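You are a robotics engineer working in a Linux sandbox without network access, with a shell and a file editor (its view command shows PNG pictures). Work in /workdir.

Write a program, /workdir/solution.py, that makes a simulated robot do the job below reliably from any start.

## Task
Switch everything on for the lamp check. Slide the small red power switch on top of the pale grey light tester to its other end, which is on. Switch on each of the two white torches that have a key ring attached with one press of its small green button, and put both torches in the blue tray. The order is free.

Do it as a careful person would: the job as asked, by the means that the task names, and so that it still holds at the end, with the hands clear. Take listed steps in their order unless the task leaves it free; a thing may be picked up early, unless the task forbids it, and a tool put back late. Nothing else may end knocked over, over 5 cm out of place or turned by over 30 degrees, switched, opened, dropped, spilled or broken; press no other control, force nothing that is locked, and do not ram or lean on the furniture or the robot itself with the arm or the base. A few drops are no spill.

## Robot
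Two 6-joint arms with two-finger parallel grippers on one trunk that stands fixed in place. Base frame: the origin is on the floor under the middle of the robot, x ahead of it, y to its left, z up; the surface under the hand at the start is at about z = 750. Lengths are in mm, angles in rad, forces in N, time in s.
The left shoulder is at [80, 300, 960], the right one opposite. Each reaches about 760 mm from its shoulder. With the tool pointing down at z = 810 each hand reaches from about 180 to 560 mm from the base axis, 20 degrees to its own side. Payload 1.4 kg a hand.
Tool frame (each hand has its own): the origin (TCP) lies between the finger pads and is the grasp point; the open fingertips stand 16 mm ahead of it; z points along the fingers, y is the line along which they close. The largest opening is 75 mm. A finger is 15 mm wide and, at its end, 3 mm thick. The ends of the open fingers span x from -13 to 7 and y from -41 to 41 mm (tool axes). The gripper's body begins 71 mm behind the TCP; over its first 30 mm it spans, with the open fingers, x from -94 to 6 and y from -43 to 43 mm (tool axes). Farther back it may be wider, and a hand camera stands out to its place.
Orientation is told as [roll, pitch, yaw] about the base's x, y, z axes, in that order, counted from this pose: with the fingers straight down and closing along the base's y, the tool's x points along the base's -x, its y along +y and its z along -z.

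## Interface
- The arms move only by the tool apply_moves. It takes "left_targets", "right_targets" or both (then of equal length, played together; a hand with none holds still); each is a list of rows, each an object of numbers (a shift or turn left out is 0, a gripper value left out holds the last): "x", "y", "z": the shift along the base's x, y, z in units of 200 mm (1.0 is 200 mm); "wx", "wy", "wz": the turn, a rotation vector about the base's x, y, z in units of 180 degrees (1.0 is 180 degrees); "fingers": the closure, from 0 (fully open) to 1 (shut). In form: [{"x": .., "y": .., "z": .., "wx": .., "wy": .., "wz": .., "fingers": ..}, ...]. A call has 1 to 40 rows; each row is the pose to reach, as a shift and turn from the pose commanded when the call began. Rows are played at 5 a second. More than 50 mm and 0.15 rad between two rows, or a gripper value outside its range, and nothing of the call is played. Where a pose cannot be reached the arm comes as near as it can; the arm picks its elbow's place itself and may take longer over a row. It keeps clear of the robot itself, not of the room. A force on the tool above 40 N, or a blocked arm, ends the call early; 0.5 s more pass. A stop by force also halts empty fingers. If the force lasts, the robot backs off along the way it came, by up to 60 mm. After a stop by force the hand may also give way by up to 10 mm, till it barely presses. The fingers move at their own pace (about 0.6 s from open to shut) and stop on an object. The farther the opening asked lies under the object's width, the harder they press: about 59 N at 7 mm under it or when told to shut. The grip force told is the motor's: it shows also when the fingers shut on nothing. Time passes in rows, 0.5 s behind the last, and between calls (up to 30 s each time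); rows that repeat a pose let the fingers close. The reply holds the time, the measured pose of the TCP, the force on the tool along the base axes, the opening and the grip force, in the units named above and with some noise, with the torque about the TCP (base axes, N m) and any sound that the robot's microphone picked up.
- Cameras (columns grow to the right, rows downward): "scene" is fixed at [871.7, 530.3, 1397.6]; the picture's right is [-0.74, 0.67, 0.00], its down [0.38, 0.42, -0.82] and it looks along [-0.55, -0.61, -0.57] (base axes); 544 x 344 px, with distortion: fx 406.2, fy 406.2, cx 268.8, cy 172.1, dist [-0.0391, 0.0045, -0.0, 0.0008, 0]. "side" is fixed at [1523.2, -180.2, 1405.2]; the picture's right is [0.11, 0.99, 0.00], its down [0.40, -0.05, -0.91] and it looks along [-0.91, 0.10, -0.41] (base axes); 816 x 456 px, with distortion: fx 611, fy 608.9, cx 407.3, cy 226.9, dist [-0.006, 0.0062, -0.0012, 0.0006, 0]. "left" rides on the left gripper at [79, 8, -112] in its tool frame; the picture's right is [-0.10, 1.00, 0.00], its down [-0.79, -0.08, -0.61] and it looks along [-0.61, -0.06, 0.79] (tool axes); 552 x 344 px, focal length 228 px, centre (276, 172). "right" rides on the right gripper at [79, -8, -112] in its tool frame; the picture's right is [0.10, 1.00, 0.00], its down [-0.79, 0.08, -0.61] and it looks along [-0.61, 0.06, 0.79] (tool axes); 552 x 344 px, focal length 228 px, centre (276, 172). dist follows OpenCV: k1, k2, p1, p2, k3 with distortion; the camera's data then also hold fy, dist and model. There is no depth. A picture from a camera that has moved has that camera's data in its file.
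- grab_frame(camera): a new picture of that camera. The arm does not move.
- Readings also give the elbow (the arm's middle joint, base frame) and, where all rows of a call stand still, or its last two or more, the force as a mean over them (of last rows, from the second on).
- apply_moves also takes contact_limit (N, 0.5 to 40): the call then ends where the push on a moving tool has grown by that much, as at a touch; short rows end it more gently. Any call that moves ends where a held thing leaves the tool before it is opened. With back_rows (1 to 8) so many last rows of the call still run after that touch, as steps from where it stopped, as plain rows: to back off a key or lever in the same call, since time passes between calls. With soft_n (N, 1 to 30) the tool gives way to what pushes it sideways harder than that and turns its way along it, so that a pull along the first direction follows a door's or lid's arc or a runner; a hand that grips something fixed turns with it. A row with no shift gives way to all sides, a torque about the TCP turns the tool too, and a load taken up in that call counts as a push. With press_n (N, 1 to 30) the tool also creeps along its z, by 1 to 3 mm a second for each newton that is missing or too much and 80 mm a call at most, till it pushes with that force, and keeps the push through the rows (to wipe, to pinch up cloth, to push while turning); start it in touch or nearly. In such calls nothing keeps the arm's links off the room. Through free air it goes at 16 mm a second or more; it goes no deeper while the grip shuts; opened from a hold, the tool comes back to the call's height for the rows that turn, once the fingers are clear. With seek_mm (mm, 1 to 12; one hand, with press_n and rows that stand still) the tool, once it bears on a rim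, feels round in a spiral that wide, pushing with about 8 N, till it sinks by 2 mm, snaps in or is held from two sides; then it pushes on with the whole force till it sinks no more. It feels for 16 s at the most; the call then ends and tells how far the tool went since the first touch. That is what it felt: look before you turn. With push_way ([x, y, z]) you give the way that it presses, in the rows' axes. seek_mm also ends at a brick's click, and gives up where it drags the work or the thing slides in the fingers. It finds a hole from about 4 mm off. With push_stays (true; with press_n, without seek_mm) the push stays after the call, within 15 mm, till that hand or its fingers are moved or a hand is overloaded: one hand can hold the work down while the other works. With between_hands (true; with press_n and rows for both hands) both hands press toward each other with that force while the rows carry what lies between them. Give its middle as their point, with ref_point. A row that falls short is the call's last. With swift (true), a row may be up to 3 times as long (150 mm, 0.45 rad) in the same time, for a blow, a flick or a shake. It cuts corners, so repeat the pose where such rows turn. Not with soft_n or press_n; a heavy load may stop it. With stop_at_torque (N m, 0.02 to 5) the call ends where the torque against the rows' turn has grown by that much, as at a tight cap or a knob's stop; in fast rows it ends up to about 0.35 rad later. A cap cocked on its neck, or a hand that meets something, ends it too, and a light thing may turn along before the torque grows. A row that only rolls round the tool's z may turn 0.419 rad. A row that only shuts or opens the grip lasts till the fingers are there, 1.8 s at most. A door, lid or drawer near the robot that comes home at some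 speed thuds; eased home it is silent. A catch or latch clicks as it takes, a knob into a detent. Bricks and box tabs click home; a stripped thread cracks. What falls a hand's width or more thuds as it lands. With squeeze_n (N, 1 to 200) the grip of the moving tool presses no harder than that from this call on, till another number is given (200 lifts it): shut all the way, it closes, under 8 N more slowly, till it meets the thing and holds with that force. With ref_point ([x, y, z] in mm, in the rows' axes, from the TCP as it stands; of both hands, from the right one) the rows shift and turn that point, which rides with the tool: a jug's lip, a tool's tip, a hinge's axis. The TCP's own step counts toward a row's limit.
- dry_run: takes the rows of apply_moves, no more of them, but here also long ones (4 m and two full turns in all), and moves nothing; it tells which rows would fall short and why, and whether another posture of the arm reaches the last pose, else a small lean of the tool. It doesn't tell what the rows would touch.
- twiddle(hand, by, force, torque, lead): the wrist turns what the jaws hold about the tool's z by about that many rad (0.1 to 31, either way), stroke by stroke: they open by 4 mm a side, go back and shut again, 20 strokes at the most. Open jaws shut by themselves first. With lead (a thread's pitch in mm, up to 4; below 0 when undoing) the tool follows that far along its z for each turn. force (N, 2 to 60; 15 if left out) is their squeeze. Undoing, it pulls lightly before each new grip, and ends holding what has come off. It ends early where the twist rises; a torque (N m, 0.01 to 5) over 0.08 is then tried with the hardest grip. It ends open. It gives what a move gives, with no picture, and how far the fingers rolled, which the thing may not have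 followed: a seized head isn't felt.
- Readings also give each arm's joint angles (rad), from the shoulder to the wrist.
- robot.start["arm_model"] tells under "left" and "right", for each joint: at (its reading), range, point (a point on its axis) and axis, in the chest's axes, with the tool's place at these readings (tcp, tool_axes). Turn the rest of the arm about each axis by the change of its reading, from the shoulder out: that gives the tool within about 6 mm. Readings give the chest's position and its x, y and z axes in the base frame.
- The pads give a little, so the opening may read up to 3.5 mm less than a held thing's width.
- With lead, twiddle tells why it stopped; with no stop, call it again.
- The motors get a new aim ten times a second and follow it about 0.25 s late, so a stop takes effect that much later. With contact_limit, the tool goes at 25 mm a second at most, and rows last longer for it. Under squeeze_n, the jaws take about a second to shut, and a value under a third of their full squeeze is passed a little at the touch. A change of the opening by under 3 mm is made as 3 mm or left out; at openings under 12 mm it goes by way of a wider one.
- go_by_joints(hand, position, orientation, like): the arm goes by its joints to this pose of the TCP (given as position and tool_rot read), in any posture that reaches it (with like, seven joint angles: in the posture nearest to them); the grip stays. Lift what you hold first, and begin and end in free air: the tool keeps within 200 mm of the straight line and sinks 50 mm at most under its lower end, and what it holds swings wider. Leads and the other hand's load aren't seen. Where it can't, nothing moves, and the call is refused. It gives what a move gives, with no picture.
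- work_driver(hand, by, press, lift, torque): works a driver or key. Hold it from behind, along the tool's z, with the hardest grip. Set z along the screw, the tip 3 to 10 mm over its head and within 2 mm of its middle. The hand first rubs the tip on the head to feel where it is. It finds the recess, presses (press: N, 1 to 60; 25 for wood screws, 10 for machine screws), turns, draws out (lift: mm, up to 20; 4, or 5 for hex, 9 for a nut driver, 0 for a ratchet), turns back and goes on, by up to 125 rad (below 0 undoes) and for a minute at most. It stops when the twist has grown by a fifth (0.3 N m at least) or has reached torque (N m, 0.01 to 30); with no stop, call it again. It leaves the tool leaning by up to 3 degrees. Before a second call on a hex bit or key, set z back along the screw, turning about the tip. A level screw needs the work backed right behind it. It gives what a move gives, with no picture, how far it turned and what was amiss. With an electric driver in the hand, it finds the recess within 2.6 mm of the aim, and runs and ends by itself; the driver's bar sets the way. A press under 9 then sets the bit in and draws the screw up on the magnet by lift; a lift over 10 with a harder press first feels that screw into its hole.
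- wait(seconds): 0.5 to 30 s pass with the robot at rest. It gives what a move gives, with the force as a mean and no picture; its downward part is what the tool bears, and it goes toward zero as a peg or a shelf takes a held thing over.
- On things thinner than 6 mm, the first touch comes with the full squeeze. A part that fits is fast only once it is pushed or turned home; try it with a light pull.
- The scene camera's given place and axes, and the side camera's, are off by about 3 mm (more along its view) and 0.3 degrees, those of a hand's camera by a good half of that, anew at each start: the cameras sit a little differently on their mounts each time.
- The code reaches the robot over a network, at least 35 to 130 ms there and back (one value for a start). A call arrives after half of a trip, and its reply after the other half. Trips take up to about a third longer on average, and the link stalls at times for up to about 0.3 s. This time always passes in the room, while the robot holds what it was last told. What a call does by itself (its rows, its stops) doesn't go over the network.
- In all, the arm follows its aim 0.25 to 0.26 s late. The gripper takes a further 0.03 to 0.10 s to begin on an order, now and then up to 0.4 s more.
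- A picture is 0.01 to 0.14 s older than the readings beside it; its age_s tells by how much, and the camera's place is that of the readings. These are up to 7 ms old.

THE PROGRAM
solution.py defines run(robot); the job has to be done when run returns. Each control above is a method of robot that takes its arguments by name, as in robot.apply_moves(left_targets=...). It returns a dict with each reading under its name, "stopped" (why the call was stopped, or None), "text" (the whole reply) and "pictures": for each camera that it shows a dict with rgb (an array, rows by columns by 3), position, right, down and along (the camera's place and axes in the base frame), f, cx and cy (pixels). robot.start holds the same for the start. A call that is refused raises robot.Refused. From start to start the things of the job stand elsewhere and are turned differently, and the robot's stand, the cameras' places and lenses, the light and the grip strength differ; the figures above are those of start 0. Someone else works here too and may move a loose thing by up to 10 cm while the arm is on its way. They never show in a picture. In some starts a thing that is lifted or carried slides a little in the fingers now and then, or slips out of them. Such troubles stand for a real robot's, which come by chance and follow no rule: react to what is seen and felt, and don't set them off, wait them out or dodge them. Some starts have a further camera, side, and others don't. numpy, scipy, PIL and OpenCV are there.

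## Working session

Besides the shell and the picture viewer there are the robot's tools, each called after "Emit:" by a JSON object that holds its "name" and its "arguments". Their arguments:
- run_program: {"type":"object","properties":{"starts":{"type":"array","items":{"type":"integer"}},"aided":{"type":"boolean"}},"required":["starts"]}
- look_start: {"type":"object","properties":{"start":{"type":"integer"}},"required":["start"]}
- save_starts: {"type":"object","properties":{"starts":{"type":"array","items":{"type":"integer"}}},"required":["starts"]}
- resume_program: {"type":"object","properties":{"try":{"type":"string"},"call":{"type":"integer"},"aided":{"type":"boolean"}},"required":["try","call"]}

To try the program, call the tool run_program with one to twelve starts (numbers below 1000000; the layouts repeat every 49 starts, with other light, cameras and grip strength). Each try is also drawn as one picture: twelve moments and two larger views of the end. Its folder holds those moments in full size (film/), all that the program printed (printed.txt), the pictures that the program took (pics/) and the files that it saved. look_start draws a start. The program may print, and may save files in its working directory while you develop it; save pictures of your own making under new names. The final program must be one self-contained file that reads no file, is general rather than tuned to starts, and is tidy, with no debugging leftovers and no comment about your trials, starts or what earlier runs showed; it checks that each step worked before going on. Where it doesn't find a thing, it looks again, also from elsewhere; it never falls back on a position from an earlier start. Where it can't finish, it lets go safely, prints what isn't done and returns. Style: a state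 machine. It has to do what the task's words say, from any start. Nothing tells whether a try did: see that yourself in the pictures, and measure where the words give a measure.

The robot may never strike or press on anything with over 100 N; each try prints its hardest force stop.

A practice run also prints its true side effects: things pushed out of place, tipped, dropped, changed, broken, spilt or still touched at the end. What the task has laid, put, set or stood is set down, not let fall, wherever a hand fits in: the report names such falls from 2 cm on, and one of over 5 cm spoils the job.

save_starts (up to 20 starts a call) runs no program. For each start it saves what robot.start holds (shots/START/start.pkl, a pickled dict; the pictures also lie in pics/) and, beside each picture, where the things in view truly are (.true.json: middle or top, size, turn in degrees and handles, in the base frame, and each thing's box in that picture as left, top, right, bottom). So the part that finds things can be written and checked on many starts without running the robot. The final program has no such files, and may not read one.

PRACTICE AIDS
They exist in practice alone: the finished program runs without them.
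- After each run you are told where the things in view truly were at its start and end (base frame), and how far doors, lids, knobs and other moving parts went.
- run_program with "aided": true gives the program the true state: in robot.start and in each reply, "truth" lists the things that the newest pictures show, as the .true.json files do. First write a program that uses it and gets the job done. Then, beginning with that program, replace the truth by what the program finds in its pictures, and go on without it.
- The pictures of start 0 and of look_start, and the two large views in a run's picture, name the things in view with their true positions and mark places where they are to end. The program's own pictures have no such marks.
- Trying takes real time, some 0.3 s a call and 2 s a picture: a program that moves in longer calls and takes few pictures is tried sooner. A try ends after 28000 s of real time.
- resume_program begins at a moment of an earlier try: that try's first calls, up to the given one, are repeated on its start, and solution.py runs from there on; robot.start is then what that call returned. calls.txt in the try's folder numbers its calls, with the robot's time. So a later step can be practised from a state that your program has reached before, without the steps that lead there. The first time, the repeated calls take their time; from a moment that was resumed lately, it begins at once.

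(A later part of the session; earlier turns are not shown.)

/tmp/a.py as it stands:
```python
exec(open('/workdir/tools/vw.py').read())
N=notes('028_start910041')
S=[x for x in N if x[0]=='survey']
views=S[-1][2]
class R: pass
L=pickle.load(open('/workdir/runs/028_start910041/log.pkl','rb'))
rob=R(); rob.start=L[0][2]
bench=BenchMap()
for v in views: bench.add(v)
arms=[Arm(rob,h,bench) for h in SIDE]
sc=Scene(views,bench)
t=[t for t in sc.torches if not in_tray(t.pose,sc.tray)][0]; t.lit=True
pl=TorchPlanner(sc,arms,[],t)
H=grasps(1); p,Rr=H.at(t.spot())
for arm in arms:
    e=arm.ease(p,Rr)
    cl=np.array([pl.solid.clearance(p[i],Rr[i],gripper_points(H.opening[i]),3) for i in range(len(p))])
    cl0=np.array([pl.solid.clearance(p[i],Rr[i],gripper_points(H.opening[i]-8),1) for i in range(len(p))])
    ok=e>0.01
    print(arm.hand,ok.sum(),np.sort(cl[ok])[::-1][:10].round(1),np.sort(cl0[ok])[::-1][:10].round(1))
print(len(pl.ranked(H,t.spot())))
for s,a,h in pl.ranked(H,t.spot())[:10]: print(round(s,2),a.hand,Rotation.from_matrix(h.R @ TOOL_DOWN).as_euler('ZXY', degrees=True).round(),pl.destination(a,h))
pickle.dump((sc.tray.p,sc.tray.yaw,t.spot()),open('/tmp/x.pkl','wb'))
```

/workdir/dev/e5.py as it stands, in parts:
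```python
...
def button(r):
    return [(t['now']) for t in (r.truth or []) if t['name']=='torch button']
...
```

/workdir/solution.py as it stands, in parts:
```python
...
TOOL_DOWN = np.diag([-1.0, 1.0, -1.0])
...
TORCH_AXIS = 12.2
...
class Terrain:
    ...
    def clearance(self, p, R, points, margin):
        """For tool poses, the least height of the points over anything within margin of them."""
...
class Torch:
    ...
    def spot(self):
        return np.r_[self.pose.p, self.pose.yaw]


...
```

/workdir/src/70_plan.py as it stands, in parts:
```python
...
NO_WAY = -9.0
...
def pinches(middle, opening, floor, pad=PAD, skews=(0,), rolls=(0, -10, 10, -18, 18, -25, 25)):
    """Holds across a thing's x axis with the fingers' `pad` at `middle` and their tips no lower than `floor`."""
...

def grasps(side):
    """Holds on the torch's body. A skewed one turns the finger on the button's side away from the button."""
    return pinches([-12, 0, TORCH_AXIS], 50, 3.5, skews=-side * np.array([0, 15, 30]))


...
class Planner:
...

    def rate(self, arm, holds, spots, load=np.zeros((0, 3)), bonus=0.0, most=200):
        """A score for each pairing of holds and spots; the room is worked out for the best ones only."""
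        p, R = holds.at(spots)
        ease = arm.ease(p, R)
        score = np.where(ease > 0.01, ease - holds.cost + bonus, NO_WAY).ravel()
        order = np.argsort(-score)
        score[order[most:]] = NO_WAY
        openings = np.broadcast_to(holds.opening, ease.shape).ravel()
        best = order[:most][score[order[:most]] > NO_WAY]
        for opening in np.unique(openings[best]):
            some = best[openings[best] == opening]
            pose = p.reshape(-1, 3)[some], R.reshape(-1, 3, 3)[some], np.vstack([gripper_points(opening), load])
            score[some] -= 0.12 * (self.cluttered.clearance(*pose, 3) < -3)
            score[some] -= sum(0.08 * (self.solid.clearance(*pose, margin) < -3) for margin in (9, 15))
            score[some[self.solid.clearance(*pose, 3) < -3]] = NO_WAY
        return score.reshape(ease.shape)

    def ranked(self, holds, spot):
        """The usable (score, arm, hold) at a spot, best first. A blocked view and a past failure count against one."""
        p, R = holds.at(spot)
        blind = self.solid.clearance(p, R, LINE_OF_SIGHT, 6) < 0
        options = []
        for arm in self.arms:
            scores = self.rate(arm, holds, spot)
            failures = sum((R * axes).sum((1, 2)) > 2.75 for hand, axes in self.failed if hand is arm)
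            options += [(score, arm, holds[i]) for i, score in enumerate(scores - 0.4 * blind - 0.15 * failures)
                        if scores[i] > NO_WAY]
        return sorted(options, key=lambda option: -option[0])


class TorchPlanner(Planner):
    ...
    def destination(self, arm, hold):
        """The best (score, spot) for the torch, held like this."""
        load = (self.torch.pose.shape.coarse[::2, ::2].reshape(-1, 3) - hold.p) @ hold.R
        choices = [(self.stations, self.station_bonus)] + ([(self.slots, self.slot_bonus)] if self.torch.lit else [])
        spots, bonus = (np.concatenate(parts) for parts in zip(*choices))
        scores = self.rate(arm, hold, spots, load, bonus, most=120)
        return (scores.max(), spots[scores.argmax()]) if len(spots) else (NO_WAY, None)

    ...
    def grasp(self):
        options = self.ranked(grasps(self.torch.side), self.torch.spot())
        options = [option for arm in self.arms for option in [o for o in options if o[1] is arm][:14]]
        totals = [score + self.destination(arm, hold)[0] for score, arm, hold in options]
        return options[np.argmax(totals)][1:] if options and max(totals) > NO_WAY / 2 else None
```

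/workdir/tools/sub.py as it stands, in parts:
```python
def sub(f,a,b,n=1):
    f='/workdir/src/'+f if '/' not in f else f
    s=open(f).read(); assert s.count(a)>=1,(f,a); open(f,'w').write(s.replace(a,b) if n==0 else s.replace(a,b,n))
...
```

```bash
cd /workdir && cat > /tmp/e.py <<'E'
import sys; sys.path.insert(0,'tools')
from sub import *
f='src/70_plan.py'
sub(f,'''def grasps(side):
    """Holds on the torch's body. A skewed one turns the finger on the button's side away from the button."""
    return pinches([-12, 0, TORCH_AXIS], 50, 3.5, skews=-side * np.array([0, 15, 30]))
''','''def grasps(side, opening):
    """Holds on the torch's body. A skewed one turns the finger on the button's side away from the button."""
    return pinches([-12, 0, TORCH_AXIS], opening, 3.5, skews=-side * np.array([0, 15, 30]))
''')
sub(f,"def rate(self, arm, holds, spots, load=np.zeros((0, 3)), bonus=0.0, most=200):","def rate(self, arm, holds, spots, load=np.zeros((0, 3)), bonus=0.0, most=200, gap=3):")
sub(f,"score[some[self.solid.clearance(*pose, 3) < -3]] = NO_WAY","score[some[self.solid.clearance(*pose, gap) < -3]] = NO_WAY")
sub(f,"def ranked(self, holds, spot):","def ranked(self, holds, spot, gap=3):")
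sub(f,"scores = self.rate(arm, holds, spot)\n","scores = self.rate(arm, holds, spot, gap=gap)\n")
sub(f,'''        options = self.ranked(grasps(self.torch.side), self.torch.spot())
        options = [option for arm in self.arms for option in [o for o in options if o[1] is arm][:14]]
        totals = [score + self.destination(arm, hold)[0] for score, arm, hold in options]
        return options[np.argmax(totals)][1:] if options and max(totals) > NO_WAY / 2 else None
''','''        """The arm and hold that lead on best; the fingers open less for a torch that is hemmed in."""
        for opening, gap in ((50, 3), (43, 3), (43, 0)):
            options = self.ranked(grasps(self.torch.side, opening), self.torch.spot(), gap)
            options = [option for arm in self.arms for option in [o for o in options if o[1] is arm][:14]]
            totals = [score + self.destination(arm, hold)[0] for score, arm, hold in options]
            if options and max(totals) > NO_WAY / 2:
                return options[np.argmax(totals)][1:]
        return None
''')
E
python /tmp/e.py; sed -i 's/grasps(1)/grasps(1,50)/' /tmp/a.py; cat >> /tmp/a.py <<'E'
a,h=pl.grasp(); print(a.hand,Rotation.from_matrix(h.R @ TOOL_DOWN).as_euler('ZXY', degrees=True).round(),h.opening,pl.destination(a,h))
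E
python /tmp/a.py; cat src/*.py dev/hooks.py dev/main.py > solution.py
```

```text
      cand [ 456. -256.  750.] 29 0.59 0.29 False
      cand [ 448. -154.  750.] 12 0.35 0.89 False
left 0 [] []
right 131 [-20.9 -20.9 -20.9 -20.9 -20.9 -22.7 -22.7 -22.7 -22.7 -22.7] [  2.8   2.4   2.4   2.4   2.4   2.4  -1.3  -2.7 -16.6 -16.7]
0
right [ -0. -25. -10.] 36.89134761801985 (np.float64(0.7223805509807655), array([ 430.88571292, -335.23526237,  754.        ,    5.73907238]))
```

Emit:
{"name": "run_program", "arguments": {"starts": [910041,49,50,51,52,53,54,55,56,57,58,59]}}

```text
start 910041: the program ran to its end; ended at 337 s after 223 calls; force stops 0; side effects: none; picture: runs/029_start910041/film.png
truly, at the start (base frame, mm): tester power slider middle [497.0, 221.0, 817.0], slid to 0.0 (shut 0.0, open 10.0); torch middle [390.0, -23.0, 762.0], turned -17.0 degrees; blue parts tray middle [444.0, -291.0, 770.0], turned 164.0 degrees; torch middle [549.0, -59.0, 762.0], turned 74.0 degrees; light tester middle [440.0, 250.0, 781.0], turned -90.0 degrees; press ram middle [640.0, 470.0, 910.0], slid to -0.0 (shut 0.0, open 52.0); mating upper half middle [620.0, 138.0, 757.0], turned 41.0 degrees; press lever middle [589.0, 512.0, 1002.0], turned to -0.0 degrees (shut 0.0, open 100.0); hair tie middle [717.0, -362.0, 811.0], turned 90.0 degrees; lower shell middle [635.0, 99.0, 757.0], turned 71.0 degrees; tuck box lid middle [720.0, -370.0, 804.0], turned to -0.0 degrees (shut 0.0, open 150.0); index card middle [560.0, -570.0, 751.0], turned 90.0 degrees; tuck box middle [717.0, -370.0, 777.0], turned 90.0 degrees; mating upper half middle [699.0, 135.0, 755.0], turned 161.0 degrees; mating upper half middle [680.0, 93.0, 757.0], turned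 -166.0 degrees; light module middle [634.0, 39.0, 757.0], turned -131.0 degrees
truly, at the end (base frame, mm): tester power slider middle [507.0, 221.0, 817.0], slid to 10.0 (shut 0.0, open 10.0); torch middle [433.0, -325.0, 766.0], turned -106.0 degrees; blue parts tray middle [445.0, -293.0, 770.0], turned 164.0 degrees; torch middle [474.0, -265.0, 766.0], turned 74.0 degrees; light tester middle [440.0, 250.0, 781.0], turned -90.0 degrees; press ram middle [640.0, 470.0, 910.0], slid to -0.0 (shut 0.0, open 52.0); mating upper half middle [620.0, 138.0, 757.0], turned 41.0 degrees; press lever middle [589.0, 512.0, 1002.0], turned to -0.0 degrees (shut 0.0, open 100.0); lower shell middle [635.0, 99.0, 757.0], turned 71.0 degrees; hair tie middle [717.0, -362.0, 811.0], turned 90.0 degrees; tuck box lid middle [720.0, -370.0, 804.0], turned to -0.0 degrees (shut 0.0, open 150.0); index card middle [560.0, -570.0, 751.0], turned 90.0 degrees; tuck box middle [717.0, -370.0, 777.0], turned 90.0 degrees; mating upper half middle [699.0, 135.0, 755.0], turned 161.0 degrees; mating upper half middle [680.0, 93.0, 757.0], turned -166.0 degrees; light module middle [634.0, 39.0, 757.0], turned -131.0 degrees
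truly, parts that move: tester power slider slides from 0 (shut) to 10 (open) mm: 0 at the start, 0 to 10 on the way, 10 at the end; press ram slides from 0 (shut) to 52 (open) mm: -0 at the start, -0 to -0 on the way, -0 at the end; press lever turns from 0 (shut) to 100 (open) degrees: -0 at the start, -0 to -0 on the way, -0 at the end; tuck box lid turns from 0 (shut) to 150 (open) degrees: -0 at the start, -0 to -0 on the way, -0 at the end; torch button slides from 0 (shut) to 1 (open) mm: -0 at the start, -0 to -0 on the way, -0 at the end
Trouble: injected drop
Done.

start 49: the program ran to its end; ended at 359 s after 227 calls; force stops 0; side effects: none; picture: runs/029_start49/film.png
truly, at the start (base frame, mm): tester power slider middle [547.0, 221.0, 817.0], slid to 0.0 (shut 0.0, open 10.0); torch middle [423.0, 75.0, 762.0], turned 155.0 degrees; blue parts tray middle [383.0, -273.0, 770.0], turned 144.0 degrees; torch middle [645.0, 36.0, 762.0], turned -40.0 degrees; light tester middle [490.0, 250.0, 781.0], turned -90.0 degrees; press ram middle [690.0, 470.0, 910.0], slid to -0.0 (shut 0.0, open 52.0); press lever middle [639.0, 512.0, 1002.0], turned to -0.0 degrees (shut 0.0, open 100.0); mating upper half middle [670.0, 138.0, 757.0], turned 41.0 degrees; index card middle [610.0, -570.0, 751.0], turned 90.0 degrees; lower shell middle [685.0, 99.0, 757.0], turned 71.0 degrees; hair tie middle [767.0, -362.0, 811.0], turned 90.0 degrees; tuck box lid middle [770.0, -370.0, 804.0], turned to -0.0 degrees (shut 0.0, open 150.0); microfibre cloth middle [398.0, -663.0, 753.0], its own corners [[506.0, -765.0, 753.0], [501.0, -561.0, 753.0], [295.0, -565.0, 753.0], [300.0, -769.0, 754.0]], 100% lying open; tuck box middle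 [767.0, -370.0, 777.0], turned 90.0 degrees; light module middle [686.0, 41.0, 757.0], turned -131.0 degrees; screw jar middle [560.0, 660.0, 780.0], turned 90.0 degrees
truly, at the end (base frame, mm): tester power slider middle [557.0, 221.0, 817.0], slid to 10.0 (shut 0.0, open 10.0); torch middle [447.0, -339.0, 766.0], turned -101.0 degrees; blue parts tray middle [468.0, -312.0, 770.0], turned 145.0 degrees; torch middle [475.0, -262.0, 766.0], turned 99.0 degrees; light tester middle [490.0, 250.0, 781.0], turned -90.0 degrees; press ram middle [690.0, 470.0, 910.0], slid to -0.0 (shut 0.0, open 52.0); mating upper half middle [670.0, 138.0, 757.0], turned 41.0 degrees; press lever middle [639.0, 512.0, 1002.0], turned to -0.0 degrees (shut 0.0, open 100.0); index card middle [610.0, -570.0, 751.0], turned 90.0 degrees; lower shell middle [685.0, 99.0, 757.0], turned 71.0 degrees; hair tie middle [767.0, -362.0, 811.0], turned 90.0 degrees; microfibre cloth middle [398.0, -663.0, 753.0], its own corners [[506.0, -765.0, 753.0], [501.0, -561.0, 753.0], [295.0, -565.0, 753.0], [300.0, -769.0, 754.0]], 100% lying open; tuck box lid middle [770.0, -370.0, 804.0], turned to -0.0 degrees (shut 0.0, open 150.0); tuck box middle [767.0, -370.0, 777.0], turned 90.0 degrees; light module middle [685.0, 40.0, 757.0], turned -133.0 degrees; mating upper half middle [749.0, 135.0, 755.0], turned 161.0 degrees
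truly, parts that move: tester power slider slides from 0 (shut) to 10 (open) mm: 0 at the start, 0 to 10 on the way, 10 at the end; press ram slides from 0 (shut) to 52 (open) mm: -0 at the start, -0 to -0 on the way, -0 at the end; press lever turns from 0 (shut) to 100 (open) degrees: -0 at the start, -0 to -0 on the way, -0 at the end; tuck box lid turns from 0 (shut) to 150 (open) degrees: -0 at the start, -0 to -0 on the way, -0 at the end; screwdriver direction slider slides from 0 (shut) to 7 (open) mm: 0 at the start, 0 to 0 on the way, 0 at the end; torch button slides from 0 (shut) to 1 (open) mm: -0 at the start, -0 to -0 on the way, -0 at the end
Done.

start 50: the program ran to its end; ended at 274 s after 176 calls; force stops 0; side effects: none; picture: runs/029_start50/film.png
truly, at the start (base frame, mm): tester power slider middle [497.0, 271.0, 817.0], slid to 0.0 (shut 0.0, open 10.0); torch middle [374.0, 215.0, 762.0], turned 58.0 degrees; blue parts tray middle [361.0, -96.0, 770.0], turned -120.0 degrees; torch middle [508.0, -9.0, 762.0], turned 126.0 degrees; light tester middle [440.0, 300.0, 781.0], turned -90.0 degrees; mating upper half middle [620.0, 188.0, 757.0], turned 41.0 degrees; index card middle [560.0, -520.0, 751.0], turned 90.0 degrees; lower shell middle [635.0, 149.0, 757.0], turned 71.0 degrees; hair tie middle [717.0, -312.0, 811.0], turned 90.0 degrees; press ram middle [640.0, 520.0, 910.0], slid to -0.0 (shut 0.0, open 52.0); tuck box lid middle [720.0, -320.0, 804.0], turned to -0.0 degrees (shut 0.0, open 150.0); tuck box middle [717.0, -320.0, 777.0], turned 90.0 degrees; microfibre cloth middle [348.0, -613.0, 753.0], its own corners [[456.0, -715.0, 753.0], [451.0, -511.0, 753.0], [245.0, -515.0, 753.0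], [250.0, -719.0, 754.0]], 100% lying open; light module middle [634.0, 89.0, 757.0], turned -131.0 degrees; mating upper half middle [699.0, 185.0, 755.0], turned 161.0 degrees; mating upper half middle [680.0, 143.0, 757.0], turned -166.0 degrees
truly, at the end (base frame, mm): tester power slider middle [507.0, 271.0, 817.0], slid to 10.0 (shut 0.0, open 10.0); torch middle [327.0, -76.0, 766.0], turned -121.0 degrees; blue parts tray middle [361.0, -96.0, 770.0], turned -120.0 degrees; torch middle [392.0, -114.0, 766.0], turned -120.0 degrees; light tester middle [440.0, 300.0, 781.0], turned -90.0 degrees; mating upper half middle [620.0, 188.0, 757.0], turned 41.0 degrees; lower shell middle [635.0, 149.0, 757.0], turned 71.0 degrees; index card middle [560.0, -520.0, 751.0], turned 90.0 degrees; hair tie middle [717.0, -312.0, 811.0], turned 90.0 degrees; tuck box lid middle [720.0, -320.0, 804.0], turned to -0.0 degrees (shut 0.0, open 150.0); light module middle [634.0, 89.0, 757.0], turned -131.0 degrees; tuck box middle [717.0, -320.0, 777.0], turned 90.0 degrees; mating upper half middle [699.0, 185.0, 755.0], turned 161.0 degrees; mating upper half middle [680.0, 143.0, 757.0], turned -166.0 degrees; microfibre cloth middle [348.0, -613.0, 753.0], its own corners [[456.0, -715.0, 753.0], [451.0, -511.0, 753.0], [245.0, -515.0, 753.0], [250.0, -719.0, 754.0]], 100% lying open; mating upper half middle [691.0, 113.0, 759.0], turned 112.0 degrees
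truly, parts that move: tester power slider slides from 0 (shut) to 10 (open) mm: 0 at the start, 0 to 10 on the way, 10 at the end; press ram slides from 0 (shut) to 52 (open) mm: -0 at the start, -0 to -0 on the way, -0 at the end; tuck box lid turns from 0 (shut) to 150 (open) degrees: -0 at the start, -0 to -0 on the way, -0 at the end; torch button slides from 0 (shut) to 1 (open) mm: -0 at the start, -0 to -0 on the way, -0 at the end
Done.

start 51: the program ran to its end; ended at 348 s after 229 calls; force stops 0; side effects: none; picture: runs/029_start51/film.png
truly, at the start (base frame, mm): tester power slider middle [547.0, 171.0, 817.0], slid to 0.0 (shut 0.0, open 10.0); torch middle [510.0, -7.0, 762.0], turned -67.0 degrees; blue parts tray middle [498.0, -299.0, 770.0], turned 90.0 degrees; torch middle [651.0, -103.0, 762.0], turned -110.0 degrees; light tester middle [490.0, 200.0, 781.0], turned -90.0 degrees; press lever middle [639.0, 462.0, 1002.0], turned to -0.0 degrees (shut 0.0, open 100.0); press ram middle [690.0, 420.0, 910.0], slid to -0.0 (shut 0.0, open 52.0); screw jar middle [560.0, 610.0, 780.0], turned 90.0 degrees; mating upper half middle [670.0, 88.0, 757.0], turned 41.0 degrees; torch middle [640.0, 570.0, 762.0], turned 159.0 degrees; hair tie middle [767.0, -412.0, 811.0], turned 90.0 degrees; light module middle [683.0, -70.0, 755.0], turned -92.0 degrees; light module middle [720.0, -109.0, 755.0], turned -80.0 degrees; tuck box lid middle [770.0, -420.0, 804.0], turned to -0.0 degrees (shut 0.0, open 150.0); index card middle [610.0, -620.0, 751.0], turned 90.0 degrees; lower shell middle [685.0, 49.0, 757.0], turned 71.0 degrees
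truly, at the end (base frame, mm): tester power slider middle [557.0, 171.0, 817.0], slid to 10.0 (shut 0.0, open 10.0); torch middle [464.0, -300.0, 766.0], turned 105.0 degrees; blue parts tray middle [498.0, -299.0, 770.0], turned 90.0 degrees; torch middle [538.0, -299.0, 767.0], turned -180.0 degrees; light tester middle [490.0, 200.0, 781.0], turned -90.0 degrees; press ram middle [690.0, 420.0, 910.0], slid to -0.0 (shut 0.0, open 52.0); mating upper half middle [670.0, 88.0, 757.0], turned 41.0 degrees; hair tie middle [767.0, -412.0, 811.0], turned 90.0 degrees; light module middle [684.0, -69.0, 755.0], turned -88.0 degrees; light module middle [720.0, -109.0, 755.0], turned -80.0 degrees; tuck box lid middle [770.0, -420.0, 804.0], turned to -0.0 degrees (shut 0.0, open 150.0); lower shell middle [685.0, 49.0, 757.0], turned 71.0 degrees; tuck box middle [767.0, -420.0, 777.0], turned 90.0 degrees; index card middle [610.0, -620.0, 751.0], turned 90.0 degrees; light module middle [777.0, -157.0, 757.0], turned -17.0 degrees; light module middle [723.0, -55.0, 757.0], turned 59.0 degrees
truly, parts that move: tester power slider slides from 0 (shut) to 10 (open) mm: 0 at the start, 0 to 10 on the way, 10 at the end; press lever turns from 0 (shut) to 100 (open) degrees: -0 at the start, -0 to -0 on the way, -0 at the end; press ram slides from 0 (shut) to 52 (open) mm: -0 at the start, -0 to -0 on the way, -0 at the end; tuck box lid turns from 0 (shut) to 150 (open) degrees: -0 at the start, -0 to -0 on the way, -0 at the end; torch button slides from 0 (shut) to 1 (open) mm: -0 at the start, -0 to -0 on the way, -0 at the end
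Done.

start 52: the program ran to its end; ended at 326 s after 217 calls; force stops 0; side effects: none; picture: runs/029_start52/film.png
truly, at the start (base frame, mm): tester power slider middle [547.0, 271.0, 817.0], slid to 0.0 (shut 0.0, open 10.0); torch middle [465.0, 28.0, 762.0], turned -134.0 degrees; blue parts tray middle [498.0, -249.0, 770.0], turned 102.0 degrees; torch middle [588.0, 14.0, 762.0], turned -130.0 degrees; light tester middle [490.0, 300.0, 781.0], turned -90.0 degrees; mating upper half middle [670.0, 188.0, 757.0], turned 41.0 degrees; index card middle [610.0, -520.0, 751.0], turned 90.0 degrees; microfibre cloth middle [398.0, -613.0, 753.0], its own corners [[506.0, -715.0, 753.0], [501.0, -511.0, 753.0], [295.0, -515.0, 753.0], [300.0, -719.0, 754.0]], 100% lying open; lower shell middle [685.0, 149.0, 757.0], turned 71.0 degrees; press ram middle [690.0, 520.0, 910.0], slid to -0.0 (shut 0.0, open 52.0); hair tie middle [767.0, -312.0, 811.0], turned 90.0 degrees; press lever middle [639.0, 562.0, 1002.0], turned to -0.0 degrees (shut 0.0, open 100.0); light module middle [684.0, 89.0, 757.0], turned -131.0 degrees; tuck box lid middle [770.0, -320.0, 804.0], turned to -0.0 degrees (shut 0.0, open 150.0); tuck box middle [767.0, -320.0, 777.0], turned 90.0 degrees; mating upper half middle [730.0, 143.0, 757.0], turned -166.0 degrees
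truly, at the end (base frame, mm): tester power slider middle [557.0, 271.0, 817.0], slid to 10.0 (shut 0.0, open 10.0); torch middle [461.0, -253.0, 766.0], turned -169.0 degrees; blue parts tray middle [498.0, -249.0, 770.0], turned 102.0 degrees; torch middle [530.0, -219.0, 766.0], turned 116.0 degrees; light tester middle [490.0, 300.0, 781.0], turned -90.0 degrees; mating upper half middle [670.0, 188.0, 757.0], turned 41.0 degrees; index card middle [610.0, -520.0, 751.0], turned 90.0 degrees; microfibre cloth middle [398.0, -613.0, 753.0], its own corners [[506.0, -715.0, 753.0], [501.0, -511.0, 753.0], [295.0, -515.0, 753.0], [300.0, -719.0, 754.0]], 100% lying open; lower shell middle [685.0, 149.0, 757.0], turned 71.0 degrees; press ram middle [690.0, 520.0, 910.0], slid to -0.0 (shut 0.0, open 52.0); hair tie middle [767.0, -312.0, 811.0], turned 90.0 degrees; press lever middle [639.0, 562.0, 1002.0], turned to -0.0 degrees (shut 0.0, open 100.0); light module middle [684.0, 89.0, 757.0], turned -131.0 degrees; tuck box lid middle [770.0, -320.0, 804.0], turned to -0.0 degrees (shut 0.0, open 150.0); tuck box middle [767.0, -320.0, 777.0], turned 90.0 degrees; mating upper half middle [730.0, 143.0, 757.0], turned -166.0 degrees
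truly, parts that move: tester power slider slides from 0 (shut) to 10 (open) mm: 0 at the start, 0 to 10 on the way, 10 at the end; press ram slides from 0 (shut) to 52 (open) mm: -0 at the start, -0 to -0 on the way, -0 at the end; press lever turns from 0 (shut) to 100 (open) degrees: -0 at the start, -0 to -0 on the way, -0 at the end; tuck box lid turns from 0 (shut) to 150 (open) degrees: -0 at the start, -0 to -0 on the way, -0 at the end; torch button slides from 0 (shut) to 1 (open) mm: -0 at the start, -0 to 0.5 on the way, -0 at the end
Done.

start 53: the program ran to its end; ended at 318 s after 209 calls; force stops 0; side effects: none; picture: runs/029_start53/film.png
truly, at the start (base frame, mm): tester power slider middle [497.0, 221.0, 817.0], slid to 0.0 (shut 0.0, open 10.0); torch middle [412.0, 174.0, 762.0], turned -19.0 degrees; blue parts tray middle [329.0, -147.0, 770.0], turned 106.0 degrees; torch middle [540.0, 93.0, 762.0], turned 13.0 degrees; light tester middle [440.0, 250.0, 781.0], turned -90.0 degrees; press ram middle [640.0, 470.0, 910.0], slid to -0.0 (shut 0.0, open 52.0); mating upper half middle [620.0, 138.0, 757.0], turned 41.0 degrees; hair tie middle [717.0, -362.0, 811.0], turned 90.0 degrees; lower shell middle [635.0, 99.0, 757.0], turned 71.0 degrees; tuck box lid middle [720.0, -370.0, 804.0], turned to -0.0 degrees (shut 0.0, open 150.0); index card middle [560.0, -570.0, 751.0], turned 90.0 degrees; tuck box middle [717.0, -370.0, 777.0], turned 90.0 degrees; mating upper half middle [699.0, 135.0, 755.0], turned 161.0 degrees; mating upper half middle [680.0, 93.0, 757.0], turned -166.0 degrees; light module middle [634.0, 39.0, 757.0], turned -131.0 degrees; cordless screwdriver middle [769.0, 257.0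, 770.0], turned -147.0 degrees
truly, at the end (base frame, mm): tester power slider middle [507.0, 221.0, 817.0], slid to 10.0 (shut 0.0, open 10.0); torch middle [364.0, -137.0, 766.0], turned 15.0 degrees; blue parts tray middle [329.0, -147.0, 770.0], turned 106.0 degrees; torch middle [292.0, -150.0, 768.0], turned -91.0 degrees; light tester middle [440.0, 250.0, 781.0], turned -90.0 degrees; press ram middle [640.0, 470.0, 910.0], slid to -0.0 (shut 0.0, open 52.0); mating upper half middle [620.0, 138.0, 757.0], turned 41.0 degrees; hair tie middle [717.0, -362.0, 811.0], turned 90.0 degrees; lower shell middle [635.0, 99.0, 757.0], turned 71.0 degrees; index card middle [560.0, -570.0, 751.0], turned 90.0 degrees; tuck box lid middle [720.0, -370.0, 804.0], turned to -0.0 degrees (shut 0.0, open 150.0); tuck box middle [717.0, -370.0, 777.0], turned 90.0 degrees; mating upper half middle [699.0, 135.0, 755.0], turned 161.0 degrees; mating upper half middle [680.0, 93.0, 757.0], turned -166.0 degrees; light module middle [634.0, 39.0, 757.0], turned -131.0 degrees; cordless screwdriver middle [769.0, 257.0, 770.0], turned -147.0 degrees
truly, parts that move: tester power slider slides from 0 (shut) to 10 (open) mm: 0 at the start, 0 to 10 on the way, 10 at the end; press ram slides from 0 (shut) to 52 (open) mm: -0 at the start, -0 to -0 on the way, -0 at the end; tuck box lid turns from 0 (shut) to 150 (open) degrees: -0 at the start, -0 to -0 on the way, -0 at the end; screwdriver run key slides from 0 (shut) to 2 (open) mm: -0 at the start, -0 to -0 on the way, -0 at the end
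Done.

start 54: the program ran to its end; ended at 352 s after 238 calls; force stops 0; side effects: none; picture: runs/029_start54/film.png
truly, at the start (base frame, mm): tester power slider middle [547.0, 171.0, 817.0], slid to 0.0 (shut 0.0, open 10.0); torch middle [376.0, -88.0, 762.0], turned 140.0 degrees; blue parts tray middle [456.0, -327.0, 770.0], turned 23.0 degrees; torch middle [541.0, 25.0, 762.0], turned 167.0 degrees; light tester middle [490.0, 200.0, 781.0], turned -90.0 degrees; press lever middle [639.0, 462.0, 1002.0], turned to -0.0 degrees (shut 0.0, open 100.0); press ram middle [690.0, 420.0, 910.0], slid to -0.0 (shut 0.0, open 52.0); screw jar middle [560.0, 610.0, 780.0], turned 90.0 degrees; mating upper half middle [670.0, 88.0, 757.0], turned 41.0 degrees; torch middle [640.0, 570.0, 762.0], turned 159.0 degrees; light module middle [681.0, -70.0, 755.0], turned -96.0 degrees; hair tie middle [767.0, -412.0, 811.0], turned 90.0 degrees; steel parts dish middle [400.0, 670.0, 767.0], turned 90.0 degrees; light module middle [720.0, -109.0, 755.0], turned -80.0 degrees; tuck box lid middle [770.0, -420.0, 804.0], turned to -0.0 degrees (shut 0.0, open 150.0); lower shell middle [685.0, 49.0, 757.0], turned 71.0 degrees
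truly, at the end (base frame, mm): tester power slider middle [557.0, 171.0, 817.0], slid to 10.0 (shut 0.0, open 10.0); torch middle [445.0, -296.0, 766.0], turned 68.0 degrees; blue parts tray middle [456.0, -327.0, 770.0], turned 23.0 degrees; torch middle [449.0, -370.0, 767.0], turned -157.0 degrees; light tester middle [490.0, 200.0, 781.0], turned -90.0 degrees; press lever middle [639.0, 462.0, 1002.0], turned to -0.0 degrees (shut 0.0, open 100.0); press ram middle [690.0, 420.0, 910.0], slid to -0.0 (shut 0.0, open 52.0); mating upper half middle [670.0, 88.0, 757.0], turned 41.0 degrees; torch middle [640.0, 570.0, 762.0], turned 159.0 degrees; hair tie middle [767.0, -412.0, 811.0], turned 90.0 degrees; light module middle [681.0, -70.0, 755.0], turned -96.0 degrees; steel parts dish middle [400.0, 670.0, 767.0], turned 90.0 degrees; light module middle [720.0, -109.0, 755.0], turned -80.0 degrees; tuck box lid middle [770.0, -420.0, 804.0], turned to -0.0 degrees (shut 0.0, open 150.0); lower shell middle [685.0, 49.0, 757.0], turned 71.0 degrees; tuck box middle [767.0, -420.0, 777.0], turned 90.0 degrees
truly, parts that move: tester power slider slides from 0 (shut) to 10 (open) mm: 0 at the start, 0 to 10 on the way, 10 at the end; press lever turns from 0 (shut) to 100 (open) degrees: -0 at the start, -0 to -0 on the way, -0 at the end; press ram slides from 0 (shut) to 52 (open) mm: -0 at the start, -0 to -0 on the way, -0 at the end; tuck box lid turns from 0 (shut) to 150 (open) degrees: -0 at the start, -0 to -0 on the way, -0 at the end; screwdriver direction slider slides from 0 (shut) to 7 (open) mm: 0 at the start, 0 to 0 on the way, 0 at the end; torch button slides from 0 (shut) to 1 (open) mm: -0 at the start, -0 to -0 on the way, -0 at the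 end
Done.

start 55: the program ran to its end; ended at 366 s after 228 calls; force stops 0; side effects: none; picture: runs/029_start55/film.png
truly, at the start (base frame, mm): tester power slider middle [597.0, 271.0, 817.0], slid to 0.0 (shut 0.0, open 10.0); torch middle [459.0, 136.0, 762.0], turned 95.0 degrees; blue parts tray middle [560.0, -134.0, 770.0], turned -120.0 degrees; torch middle [606.0, 153.0, 762.0], turned 114.0 degrees; light tester middle [540.0, 300.0, 781.0], turned -90.0 degrees; microfibre cloth middle [448.0, -613.0, 753.0], its own corners [[556.0, -715.0, 753.0], [551.0, -511.0, 753.0], [345.0, -515.0, 753.0], [350.0, -719.0, 754.0]], 100% lying open; mating upper half middle [720.0, 188.0, 757.0], turned 41.0 degrees; index card middle [660.0, -520.0, 751.0], turned 90.0 degrees; lower shell middle [735.0, 149.0, 757.0], turned 71.0 degrees; press ram middle [740.0, 520.0, 910.0], slid to -0.0 (shut 0.0, open 52.0); press lever middle [689.0, 562.0, 1002.0], turned to -0.0 degrees (shut 0.0, open 100.0); light module middle [734.0, 89.0, 757.0], turned -131.0 degrees; hair tie middle [817.0, -312.0, 811.0], turned 90.0 degrees; tuck box lid middle [820.0, -320.0, 804.0], turned to -0.0 degrees (shut 0.0, open 150.0); mating upper half middle [780.0, 143.0, 757.0], turned -166.0 degrees; tuck box middle [817.0, -320.0, 777.0], turned 90.0 degrees
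truly, at the end (base frame, mm): tester power slider middle [607.0, 271.0, 817.0], slid to 10.0 (shut 0.0, open 10.0); torch middle [544.0, -119.0, 767.0], turned -46.0 degrees; blue parts tray middle [510.0, -103.0, 770.0], turned -120.0 degrees; torch middle [480.0, -85.0, 767.0], turned 151.0 degrees; light tester middle [540.0, 300.0, 781.0], turned -90.0 degrees; microfibre cloth middle [448.0, -613.0, 753.0], its own corners [[556.0, -715.0, 753.0], [551.0, -511.0, 753.0], [345.0, -515.0, 753.0], [350.0, -719.0, 754.0]], 100% lying open; mating upper half middle [720.0, 188.0, 757.0], turned 41.0 degrees; index card middle [660.0, -520.0, 751.0], turned 90.0 degrees; lower shell middle [735.0, 149.0, 757.0], turned 71.0 degrees; press ram middle [740.0, 520.0, 910.0], slid to -0.0 (shut 0.0, open 52.0); press lever middle [689.0, 562.0, 1002.0], turned to -0.0 degrees (shut 0.0, open 100.0); light module middle [734.0, 89.0, 757.0], turned -131.0 degrees; hair tie middle [817.0, -312.0, 811.0], turned 90.0 degrees; mating upper half middle [780.0, 143.0, 757.0], turned -166.0 degrees; tuck box lid middle [820.0, -320.0, 804.0], turned to -0.0 degrees (shut 0.0, open 150.0); mating upper half middle [799.0, 185.0, 755.0], turned 161.0 degrees
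truly, parts that move: tester power slider slides from 0 (shut) to 10 (open) mm: 0 at the start, 0 to 10 on the way, 10 at the end; press ram slides from 0 (shut) to 52 (open) mm: -0 at the start, -0 to -0 on the way, -0 at the end; press lever turns from 0 (shut) to 100 (open) degrees: -0 at the start, -0 to -0 on the way, -0 at the end; tuck box lid turns from 0 (shut) to 150 (open) degrees: -0 at the start, -0 to -0 on the way, -0 at the end; screwdriver direction slider slides from 0 (shut) to 7 (open) mm: 0 at the start, 0 to 0 on the way, 0 at the end; torch button slides from 0 (shut) to 1 (open) mm: -0 at the start, -0 to -0 on the way, -0 at the end
Done.

start 56: the program ran to its end; ended at 352 s after 228 calls; force stops 0; side effects: none; picture: runs/029_start56/film.png
truly, at the start (base frame, mm): tester power slider middle [597.0, 221.0, 817.0], slid to 0.0 (shut 0.0, open 10.0); torch middle [508.0, 78.0, 762.0], turned 166.0 degrees; blue parts tray middle [563.0, -257.0, 770.0], turned -84.0 degrees; torch middle [639.0, -42.0, 762.0], turned -56.0 degrees; light tester middle [540.0, 250.0, 781.0], turned -90.0 degrees; press lever middle [689.0, 512.0, 1002.0], turned to -0.0 degrees (shut 0.0, open 100.0); press ram middle [740.0, 470.0, 910.0], slid to -0.0 (shut 0.0, open 52.0); mating upper half middle [720.0, 138.0, 757.0], turned 41.0 degrees; microfibre cloth middle [448.0, -663.0, 753.0], its own corners [[556.0, -765.0, 753.0], [551.0, -561.0, 753.0], [345.0, -565.0, 753.0], [350.0, -769.0, 754.0]], 100% lying open; index card middle [660.0, -570.0, 751.0], turned 90.0 degrees; lower shell middle [735.0, 99.0, 757.0], turned 71.0 degrees; hair tie middle [817.0, -362.0, 811.0], turned 90.0 degrees; screw jar middle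 [610.0, 660.0, 780.0], turned 90.0 degrees; tuck box lid middle [820.0, -370.0, 804.0], turned to -0.0 degrees (shut 0.0, open 150.0); steel parts dish middle [450.0, 720.0, 767.0], turned 90.0 degrees; tuck box middle [817.0, -370.0, 777.0], turned 90.0 degrees
truly, at the end (base frame, mm): tester power slider middle [607.0, 221.0, 817.0], slid to 10.0 (shut 0.0, open 10.0); torch middle [596.0, -255.0, 766.0], turned -53.0 degrees; blue parts tray middle [563.0, -257.0, 770.0], turned -84.0 degrees; torch middle [527.0, -262.0, 766.0], turned -174.0 degrees; light tester middle [540.0, 250.0, 781.0], turned -90.0 degrees; press lever middle [689.0, 512.0, 1002.0], turned to -0.0 degrees (shut 0.0, open 100.0); mating upper half middle [720.0, 138.0, 757.0], turned 41.0 degrees; press ram middle [740.0, 470.0, 910.0], slid to -0.0 (shut 0.0, open 52.0); microfibre cloth middle [448.0, -663.0, 753.0], its own corners [[556.0, -765.0, 753.0], [551.0, -561.0, 753.0], [345.0, -565.0, 753.0], [350.0, -769.0, 754.0]], 100% lying open; index card middle [660.0, -570.0, 751.0], turned 90.0 degrees; lower shell middle [735.0, 99.0, 757.0], turned 71.0 degrees; hair tie middle [817.0, -362.0, 811.0], turned 90.0 degrees; tuck box lid middle [820.0, -370.0, 804.0], turned to -0.0 degrees (shut 0.0, open 150.0); tuck box middle [817.0, -370.0, 777.0], turned 90.0 degrees; light module middle [734.0, 39.0, 757.0], turned -131.0 degrees; steel parts dish middle [450.0, 720.0, 767.0], turned 90.0 degrees
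truly, parts that move: tester power slider slides from 0 (shut) to 10 (open) mm: 0 at the start, 0 to 10 on the way, 10 at the end; press lever turns from 0 (shut) to 100 (open) degrees: -0 at the start, -0 to -0 on the way, -0 at the end; press ram slides from 0 (shut) to 52 (open) mm: -0 at the start, -0 to -0 on the way, -0 at the end; tuck box lid turns from 0 (shut) to 150 (open) degrees: -0 at the start, -0 to -0 on the way, -0 at the end; torch button slides from 0 (shut) to 1 (open) mm: -0 at the start, -0 to -0 on the way, -0 at the end
Done.

start 57: the program ran to its end; ended at 275 s after 183 calls; force stops 0; side effects: none; picture: runs/029_start57/film.png
truly, at the start (base frame, mm): tester power slider middle [497.0, 271.0, 817.0], slid to 0.0 (shut 0.0, open 10.0); torch middle [386.0, 82.0, 762.0], turned 64.0 degrees; blue parts tray middle [444.0, -115.0, 770.0], turned 85.0 degrees; torch middle [519.0, 100.0, 762.0], turned -103.0 degrees; light tester middle [440.0, 300.0, 781.0], turned -90.0 degrees; mating upper half middle [620.0, 188.0, 757.0], turned 41.0 degrees; index card middle [560.0, -520.0, 751.0], turned 90.0 degrees; lower shell middle [635.0, 149.0, 757.0], turned 71.0 degrees; press ram middle [640.0, 520.0, 910.0], slid to -0.0 (shut 0.0, open 52.0); tuck box lid middle [720.0, -320.0, 804.0], turned to -0.0 degrees (shut 0.0, open 150.0); press lever middle [589.0, 562.0, 1002.0], turned to -0.0 degrees (shut 0.0, open 100.0); tuck box middle [717.0, -320.0, 777.0], turned 90.0 degrees; microfibre cloth middle [348.0, -613.0, 753.0], its own corners [[456.0, -715.0, 753.0], [451.0, -511.0, 753.0], [245.0, -515.0, 753.0], [250.0, -719.0, 754.0]], 100% lying open; light module middle [634.0, 89.0, 757.0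], turned -131.0 degrees; mating upper half middle [699.0, 185.0, 755.0], turned 161.0 degrees; mating upper half middle [680.0, 143.0, 757.0], turned -166.0 degrees
truly, at the end (base frame, mm): tester power slider middle [507.0, 271.0, 817.0], slid to 10.0 (shut 0.0, open 10.0); torch button middle [413.0, -78.0, 769.0], slid to -0.0 (shut 0.0, open 1.0); torch middle [410.0, -90.0, 767.0], turned 130.0 degrees; blue parts tray middle [444.0, -115.0, 770.0], turned 85.0 degrees; torch middle [480.0, -94.0, 766.0], turned -64.0 degrees; light tester middle [440.0, 300.0, 781.0], turned -90.0 degrees; mating upper half middle [620.0, 188.0, 757.0], turned 41.0 degrees; index card middle [560.0, -520.0, 751.0], turned 90.0 degrees; lower shell middle [635.0, 149.0, 757.0], turned 71.0 degrees; hair tie middle [717.0, -312.0, 811.0], turned 90.0 degrees; press ram middle [640.0, 520.0, 910.0], slid to -0.0 (shut 0.0, open 52.0); tuck box lid middle [720.0, -320.0, 804.0], turned to -0.0 degrees (shut 0.0, open 150.0); tuck box middle [717.0, -320.0, 777.0], turned 90.0 degrees; microfibre cloth middle [348.0, -613.0, 753.0], its own corners [[456.0, -715.0, 753.0], [451.0, -511.0, 753.0], [245.0, -515.0, 753.0], [250.0, -719.0, 754.0]], 100% lying open; press lever middle [589.0, 562.0, 1002.0], turned to -0.0 degrees (shut 0.0, open 100.0); light module middle [634.0, 89.0, 757.0], turned -131.0 degrees
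truly, parts that move: tester power slider slides from 0 (shut) to 10 (open) mm: 0 at the start, 0 to 10 on the way, 10 at the end; press ram slides from 0 (shut) to 52 (open) mm: -0 at the start, -0 to -0 on the way, -0 at the end; tuck box lid turns from 0 (shut) to 150 (open) degrees: -0 at the start, -0 to -0 on the way, -0 at the end; press lever turns from 0 (shut) to 100 (open) degrees: -0 at the start, -0 to -0 on the way, -0 at the end; torch button slides from 0 (shut) to 1 (open) mm: -0 at the start, -0 to 0.3 on the way, -0 at the end
Done.

start 58: the program ran to its end; ended at 296 s after 191 calls; force stops 0; side effects: none; picture: runs/029_start58/film.png
truly, at the start (base frame, mm): tester power slider middle [597.0, 271.0, 817.0], slid to 0.0 (shut 0.0, open 10.0); torch middle [470.0, 118.0, 762.0], turned -135.0 degrees; blue parts tray middle [487.0, -79.0, 770.0], turned -79.0 degrees; torch middle [663.0, 129.0, 762.0], turned 9.0 degrees; light tester middle [540.0, 300.0, 781.0], turned -90.0 degrees; microfibre cloth middle [448.0, -613.0, 753.0], its own corners [[556.0, -715.0, 753.0], [551.0, -511.0, 753.0], [345.0, -515.0, 753.0], [350.0, -719.0, 754.0]], 100% lying open; mating upper half middle [720.0, 188.0, 757.0], turned 41.0 degrees; index card middle [660.0, -520.0, 751.0], turned 90.0 degrees; lower shell middle [735.0, 149.0, 757.0], turned 71.0 degrees; press ram middle [740.0, 520.0, 910.0], slid to -0.0 (shut 0.0, open 52.0); press lever middle [689.0, 562.0, 1002.0], turned to -0.0 degrees (shut 0.0, open 100.0); light module middle [734.0, 89.0, 757.0], turned -131.0 degrees; hair tie middle [817.0, -312.0, 811.0], turned 90.0 degrees; tuck box lid middle [820.0, -320.0, 804.0], turned to -0.0 degrees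 (shut 0.0, open 150.0); mating upper half middle [780.0, 143.0, 757.0], turned -166.0 degrees; tuck box middle [817.0, -320.0, 777.0], turned 90.0 degrees
truly, at the end (base frame, mm): tester power slider middle [607.0, 271.0, 817.0], slid to 10.0 (shut 0.0, open 10.0); torch middle [456.0, -86.0, 767.0], turned 100.0 degrees; blue parts tray middle [487.0, -79.0, 770.0], turned -79.0 degrees; torch middle [523.0, -76.0, 766.0], turned 12.0 degrees; light tester middle [540.0, 300.0, 781.0], turned -90.0 degrees; microfibre cloth middle [448.0, -613.0, 753.0], its own corners [[556.0, -715.0, 753.0], [551.0, -511.0, 753.0], [345.0, -515.0, 753.0], [350.0, -719.0, 754.0]], 100% lying open; mating upper half middle [720.0, 188.0, 757.0], turned 41.0 degrees; index card middle [660.0, -520.0, 751.0], turned 90.0 degrees; lower shell middle [735.0, 149.0, 757.0], turned 71.0 degrees; press ram middle [740.0, 520.0, 910.0], slid to -0.0 (shut 0.0, open 52.0); press lever middle [689.0, 562.0, 1002.0], turned to -0.0 degrees (shut 0.0, open 100.0); light module middle [734.0, 89.0, 757.0], turned -131.0 degrees; hair tie middle [817.0, -312.0, 811.0], turned 90.0 degrees; tuck box lid middle [820.0, -320.0, 804.0], turned to -0.0 degrees (shut 0.0, open 150.0); mating upper half middle [780.0, 143.0, 757.0], turned -166.0 degrees; tuck box middle [817.0, -320.0, 777.0], turned 90.0 degrees
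truly, parts that move: tester power slider slides from 0 (shut) to 10 (open) mm: 0 at the start, 0 to 10 on the way, 10 at the end; press ram slides from 0 (shut) to 52 (open) mm: -0 at the start, -0 to -0 on the way, -0 at the end; press lever turns from 0 (shut) to 100 (open) degrees: -0 at the start, -0 to -0 on the way, -0 at the end; tuck box lid turns from 0 (shut) to 150 (open) degrees: -0 at the start, -0 to -0 on the way, -0 at the end; torch button slides from 0 (shut) to 1 (open) mm: -0 at the start, -0 to -0 on the way, -0 at the end; screwdriver direction slider slides from 0 (shut) to 7 (open) mm: 0 at the start, 0 to 0 on the way, 0 at the end
Done.

start 59: the program ran to its end; ended at 356 s after 238 calls; force stops 0; side effects: none; picture: runs/029_start59/film.png
truly, at the start (base frame, mm): tester power slider middle [547.0, 171.0, 817.0], slid to 0.0 (shut 0.0, open 10.0); torch middle [368.0, -116.0, 762.0], turned 165.0 degrees; blue parts tray middle [373.0, -343.0, 770.0], turned 83.0 degrees; torch middle [595.0, -58.0, 762.0], turned 166.0 degrees; light tester middle [490.0, 200.0, 781.0], turned -90.0 degrees; press ram middle [690.0, 420.0, 910.0], slid to -0.0 (shut 0.0, open 52.0); screw jar middle [560.0, 610.0, 780.0], turned 90.0 degrees; mating upper half middle [670.0, 88.0, 757.0], turned 41.0 degrees; torch middle [640.0, 570.0, 762.0], turned 159.0 degrees; hair tie middle [767.0, -412.0, 811.0], turned 90.0 degrees; light module middle [681.0, -70.0, 755.0], turned -96.0 degrees; light module middle [720.0, -109.0, 755.0], turned -80.0 degrees; tuck box lid middle [770.0, -420.0, 804.0], turned to -0.0 degrees (shut 0.0, open 150.0); lower shell middle [685.0, 49.0, 757.0], turned 71.0 degrees; tuck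 box middle [767.0, -420.0, 777.0], turned 90.0 degrees; index card middle [610.0, -620.0, 751.0], turned 90.0 degrees
truly, at the end (base frame, mm): tester power slider middle [557.0, 171.0, 817.0], slid to 10.0 (shut 0.0, open 10.0); torch middle [335.0, -344.0, 766.0], turned -97.0 degrees; blue parts tray middle [370.0, -351.0, 770.0], turned 82.0 degrees; torch middle [405.0, -354.0, 766.0], turned 157.0 degrees; light tester middle [490.0, 200.0, 781.0], turned -90.0 degrees; press ram middle [690.0, 420.0, 910.0], slid to -0.0 (shut 0.0, open 52.0); mating upper half middle [670.0, 88.0, 757.0], turned 41.0 degrees; hair tie middle [767.0, -412.0, 811.0], turned 90.0 degrees; light module middle [681.0, -70.0, 755.0], turned -96.0 degrees; tuck box lid middle [770.0, -420.0, 804.0], turned to -0.0 degrees (shut 0.0, open 150.0); light module middle [720.0, -109.0, 755.0], turned -80.0 degrees; lower shell middle [685.0, 49.0, 757.0], turned 71.0 degrees; tuck box middle [767.0, -420.0, 777.0], turned 90.0 degrees; index card middle [610.0, -620.0, 751.0], turned 90.0 degrees; light module middle [777.0, -157.0, 757.0], turned -17.0 degrees; light module middle [723.0, -55.0, 757.0], turned 59.0 degrees
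truly, parts that move: tester power slider slides from 0 (shut) to 10 (open) mm: 0 at the start, 0 to 10 on the way, 10 at the end; press ram slides from 0 (shut) to 52 (open) mm: -0 at the start, -0 to -0 on the way, -0 at the end; tuck box lid turns from 0 (shut) to 150 (open) degrees: -0 at the start, -0 to -0 on the way, -0 at the end; torch button slides from 0 (shut) to 1 (open) mm: -0 at the start, -0 to 0.6 on the way, -0 at the end; press lever turns from 0 (shut) to 100 (open) degrees: -0 at the start, -0 to -0 on the way, -0 at the end
Done.
```

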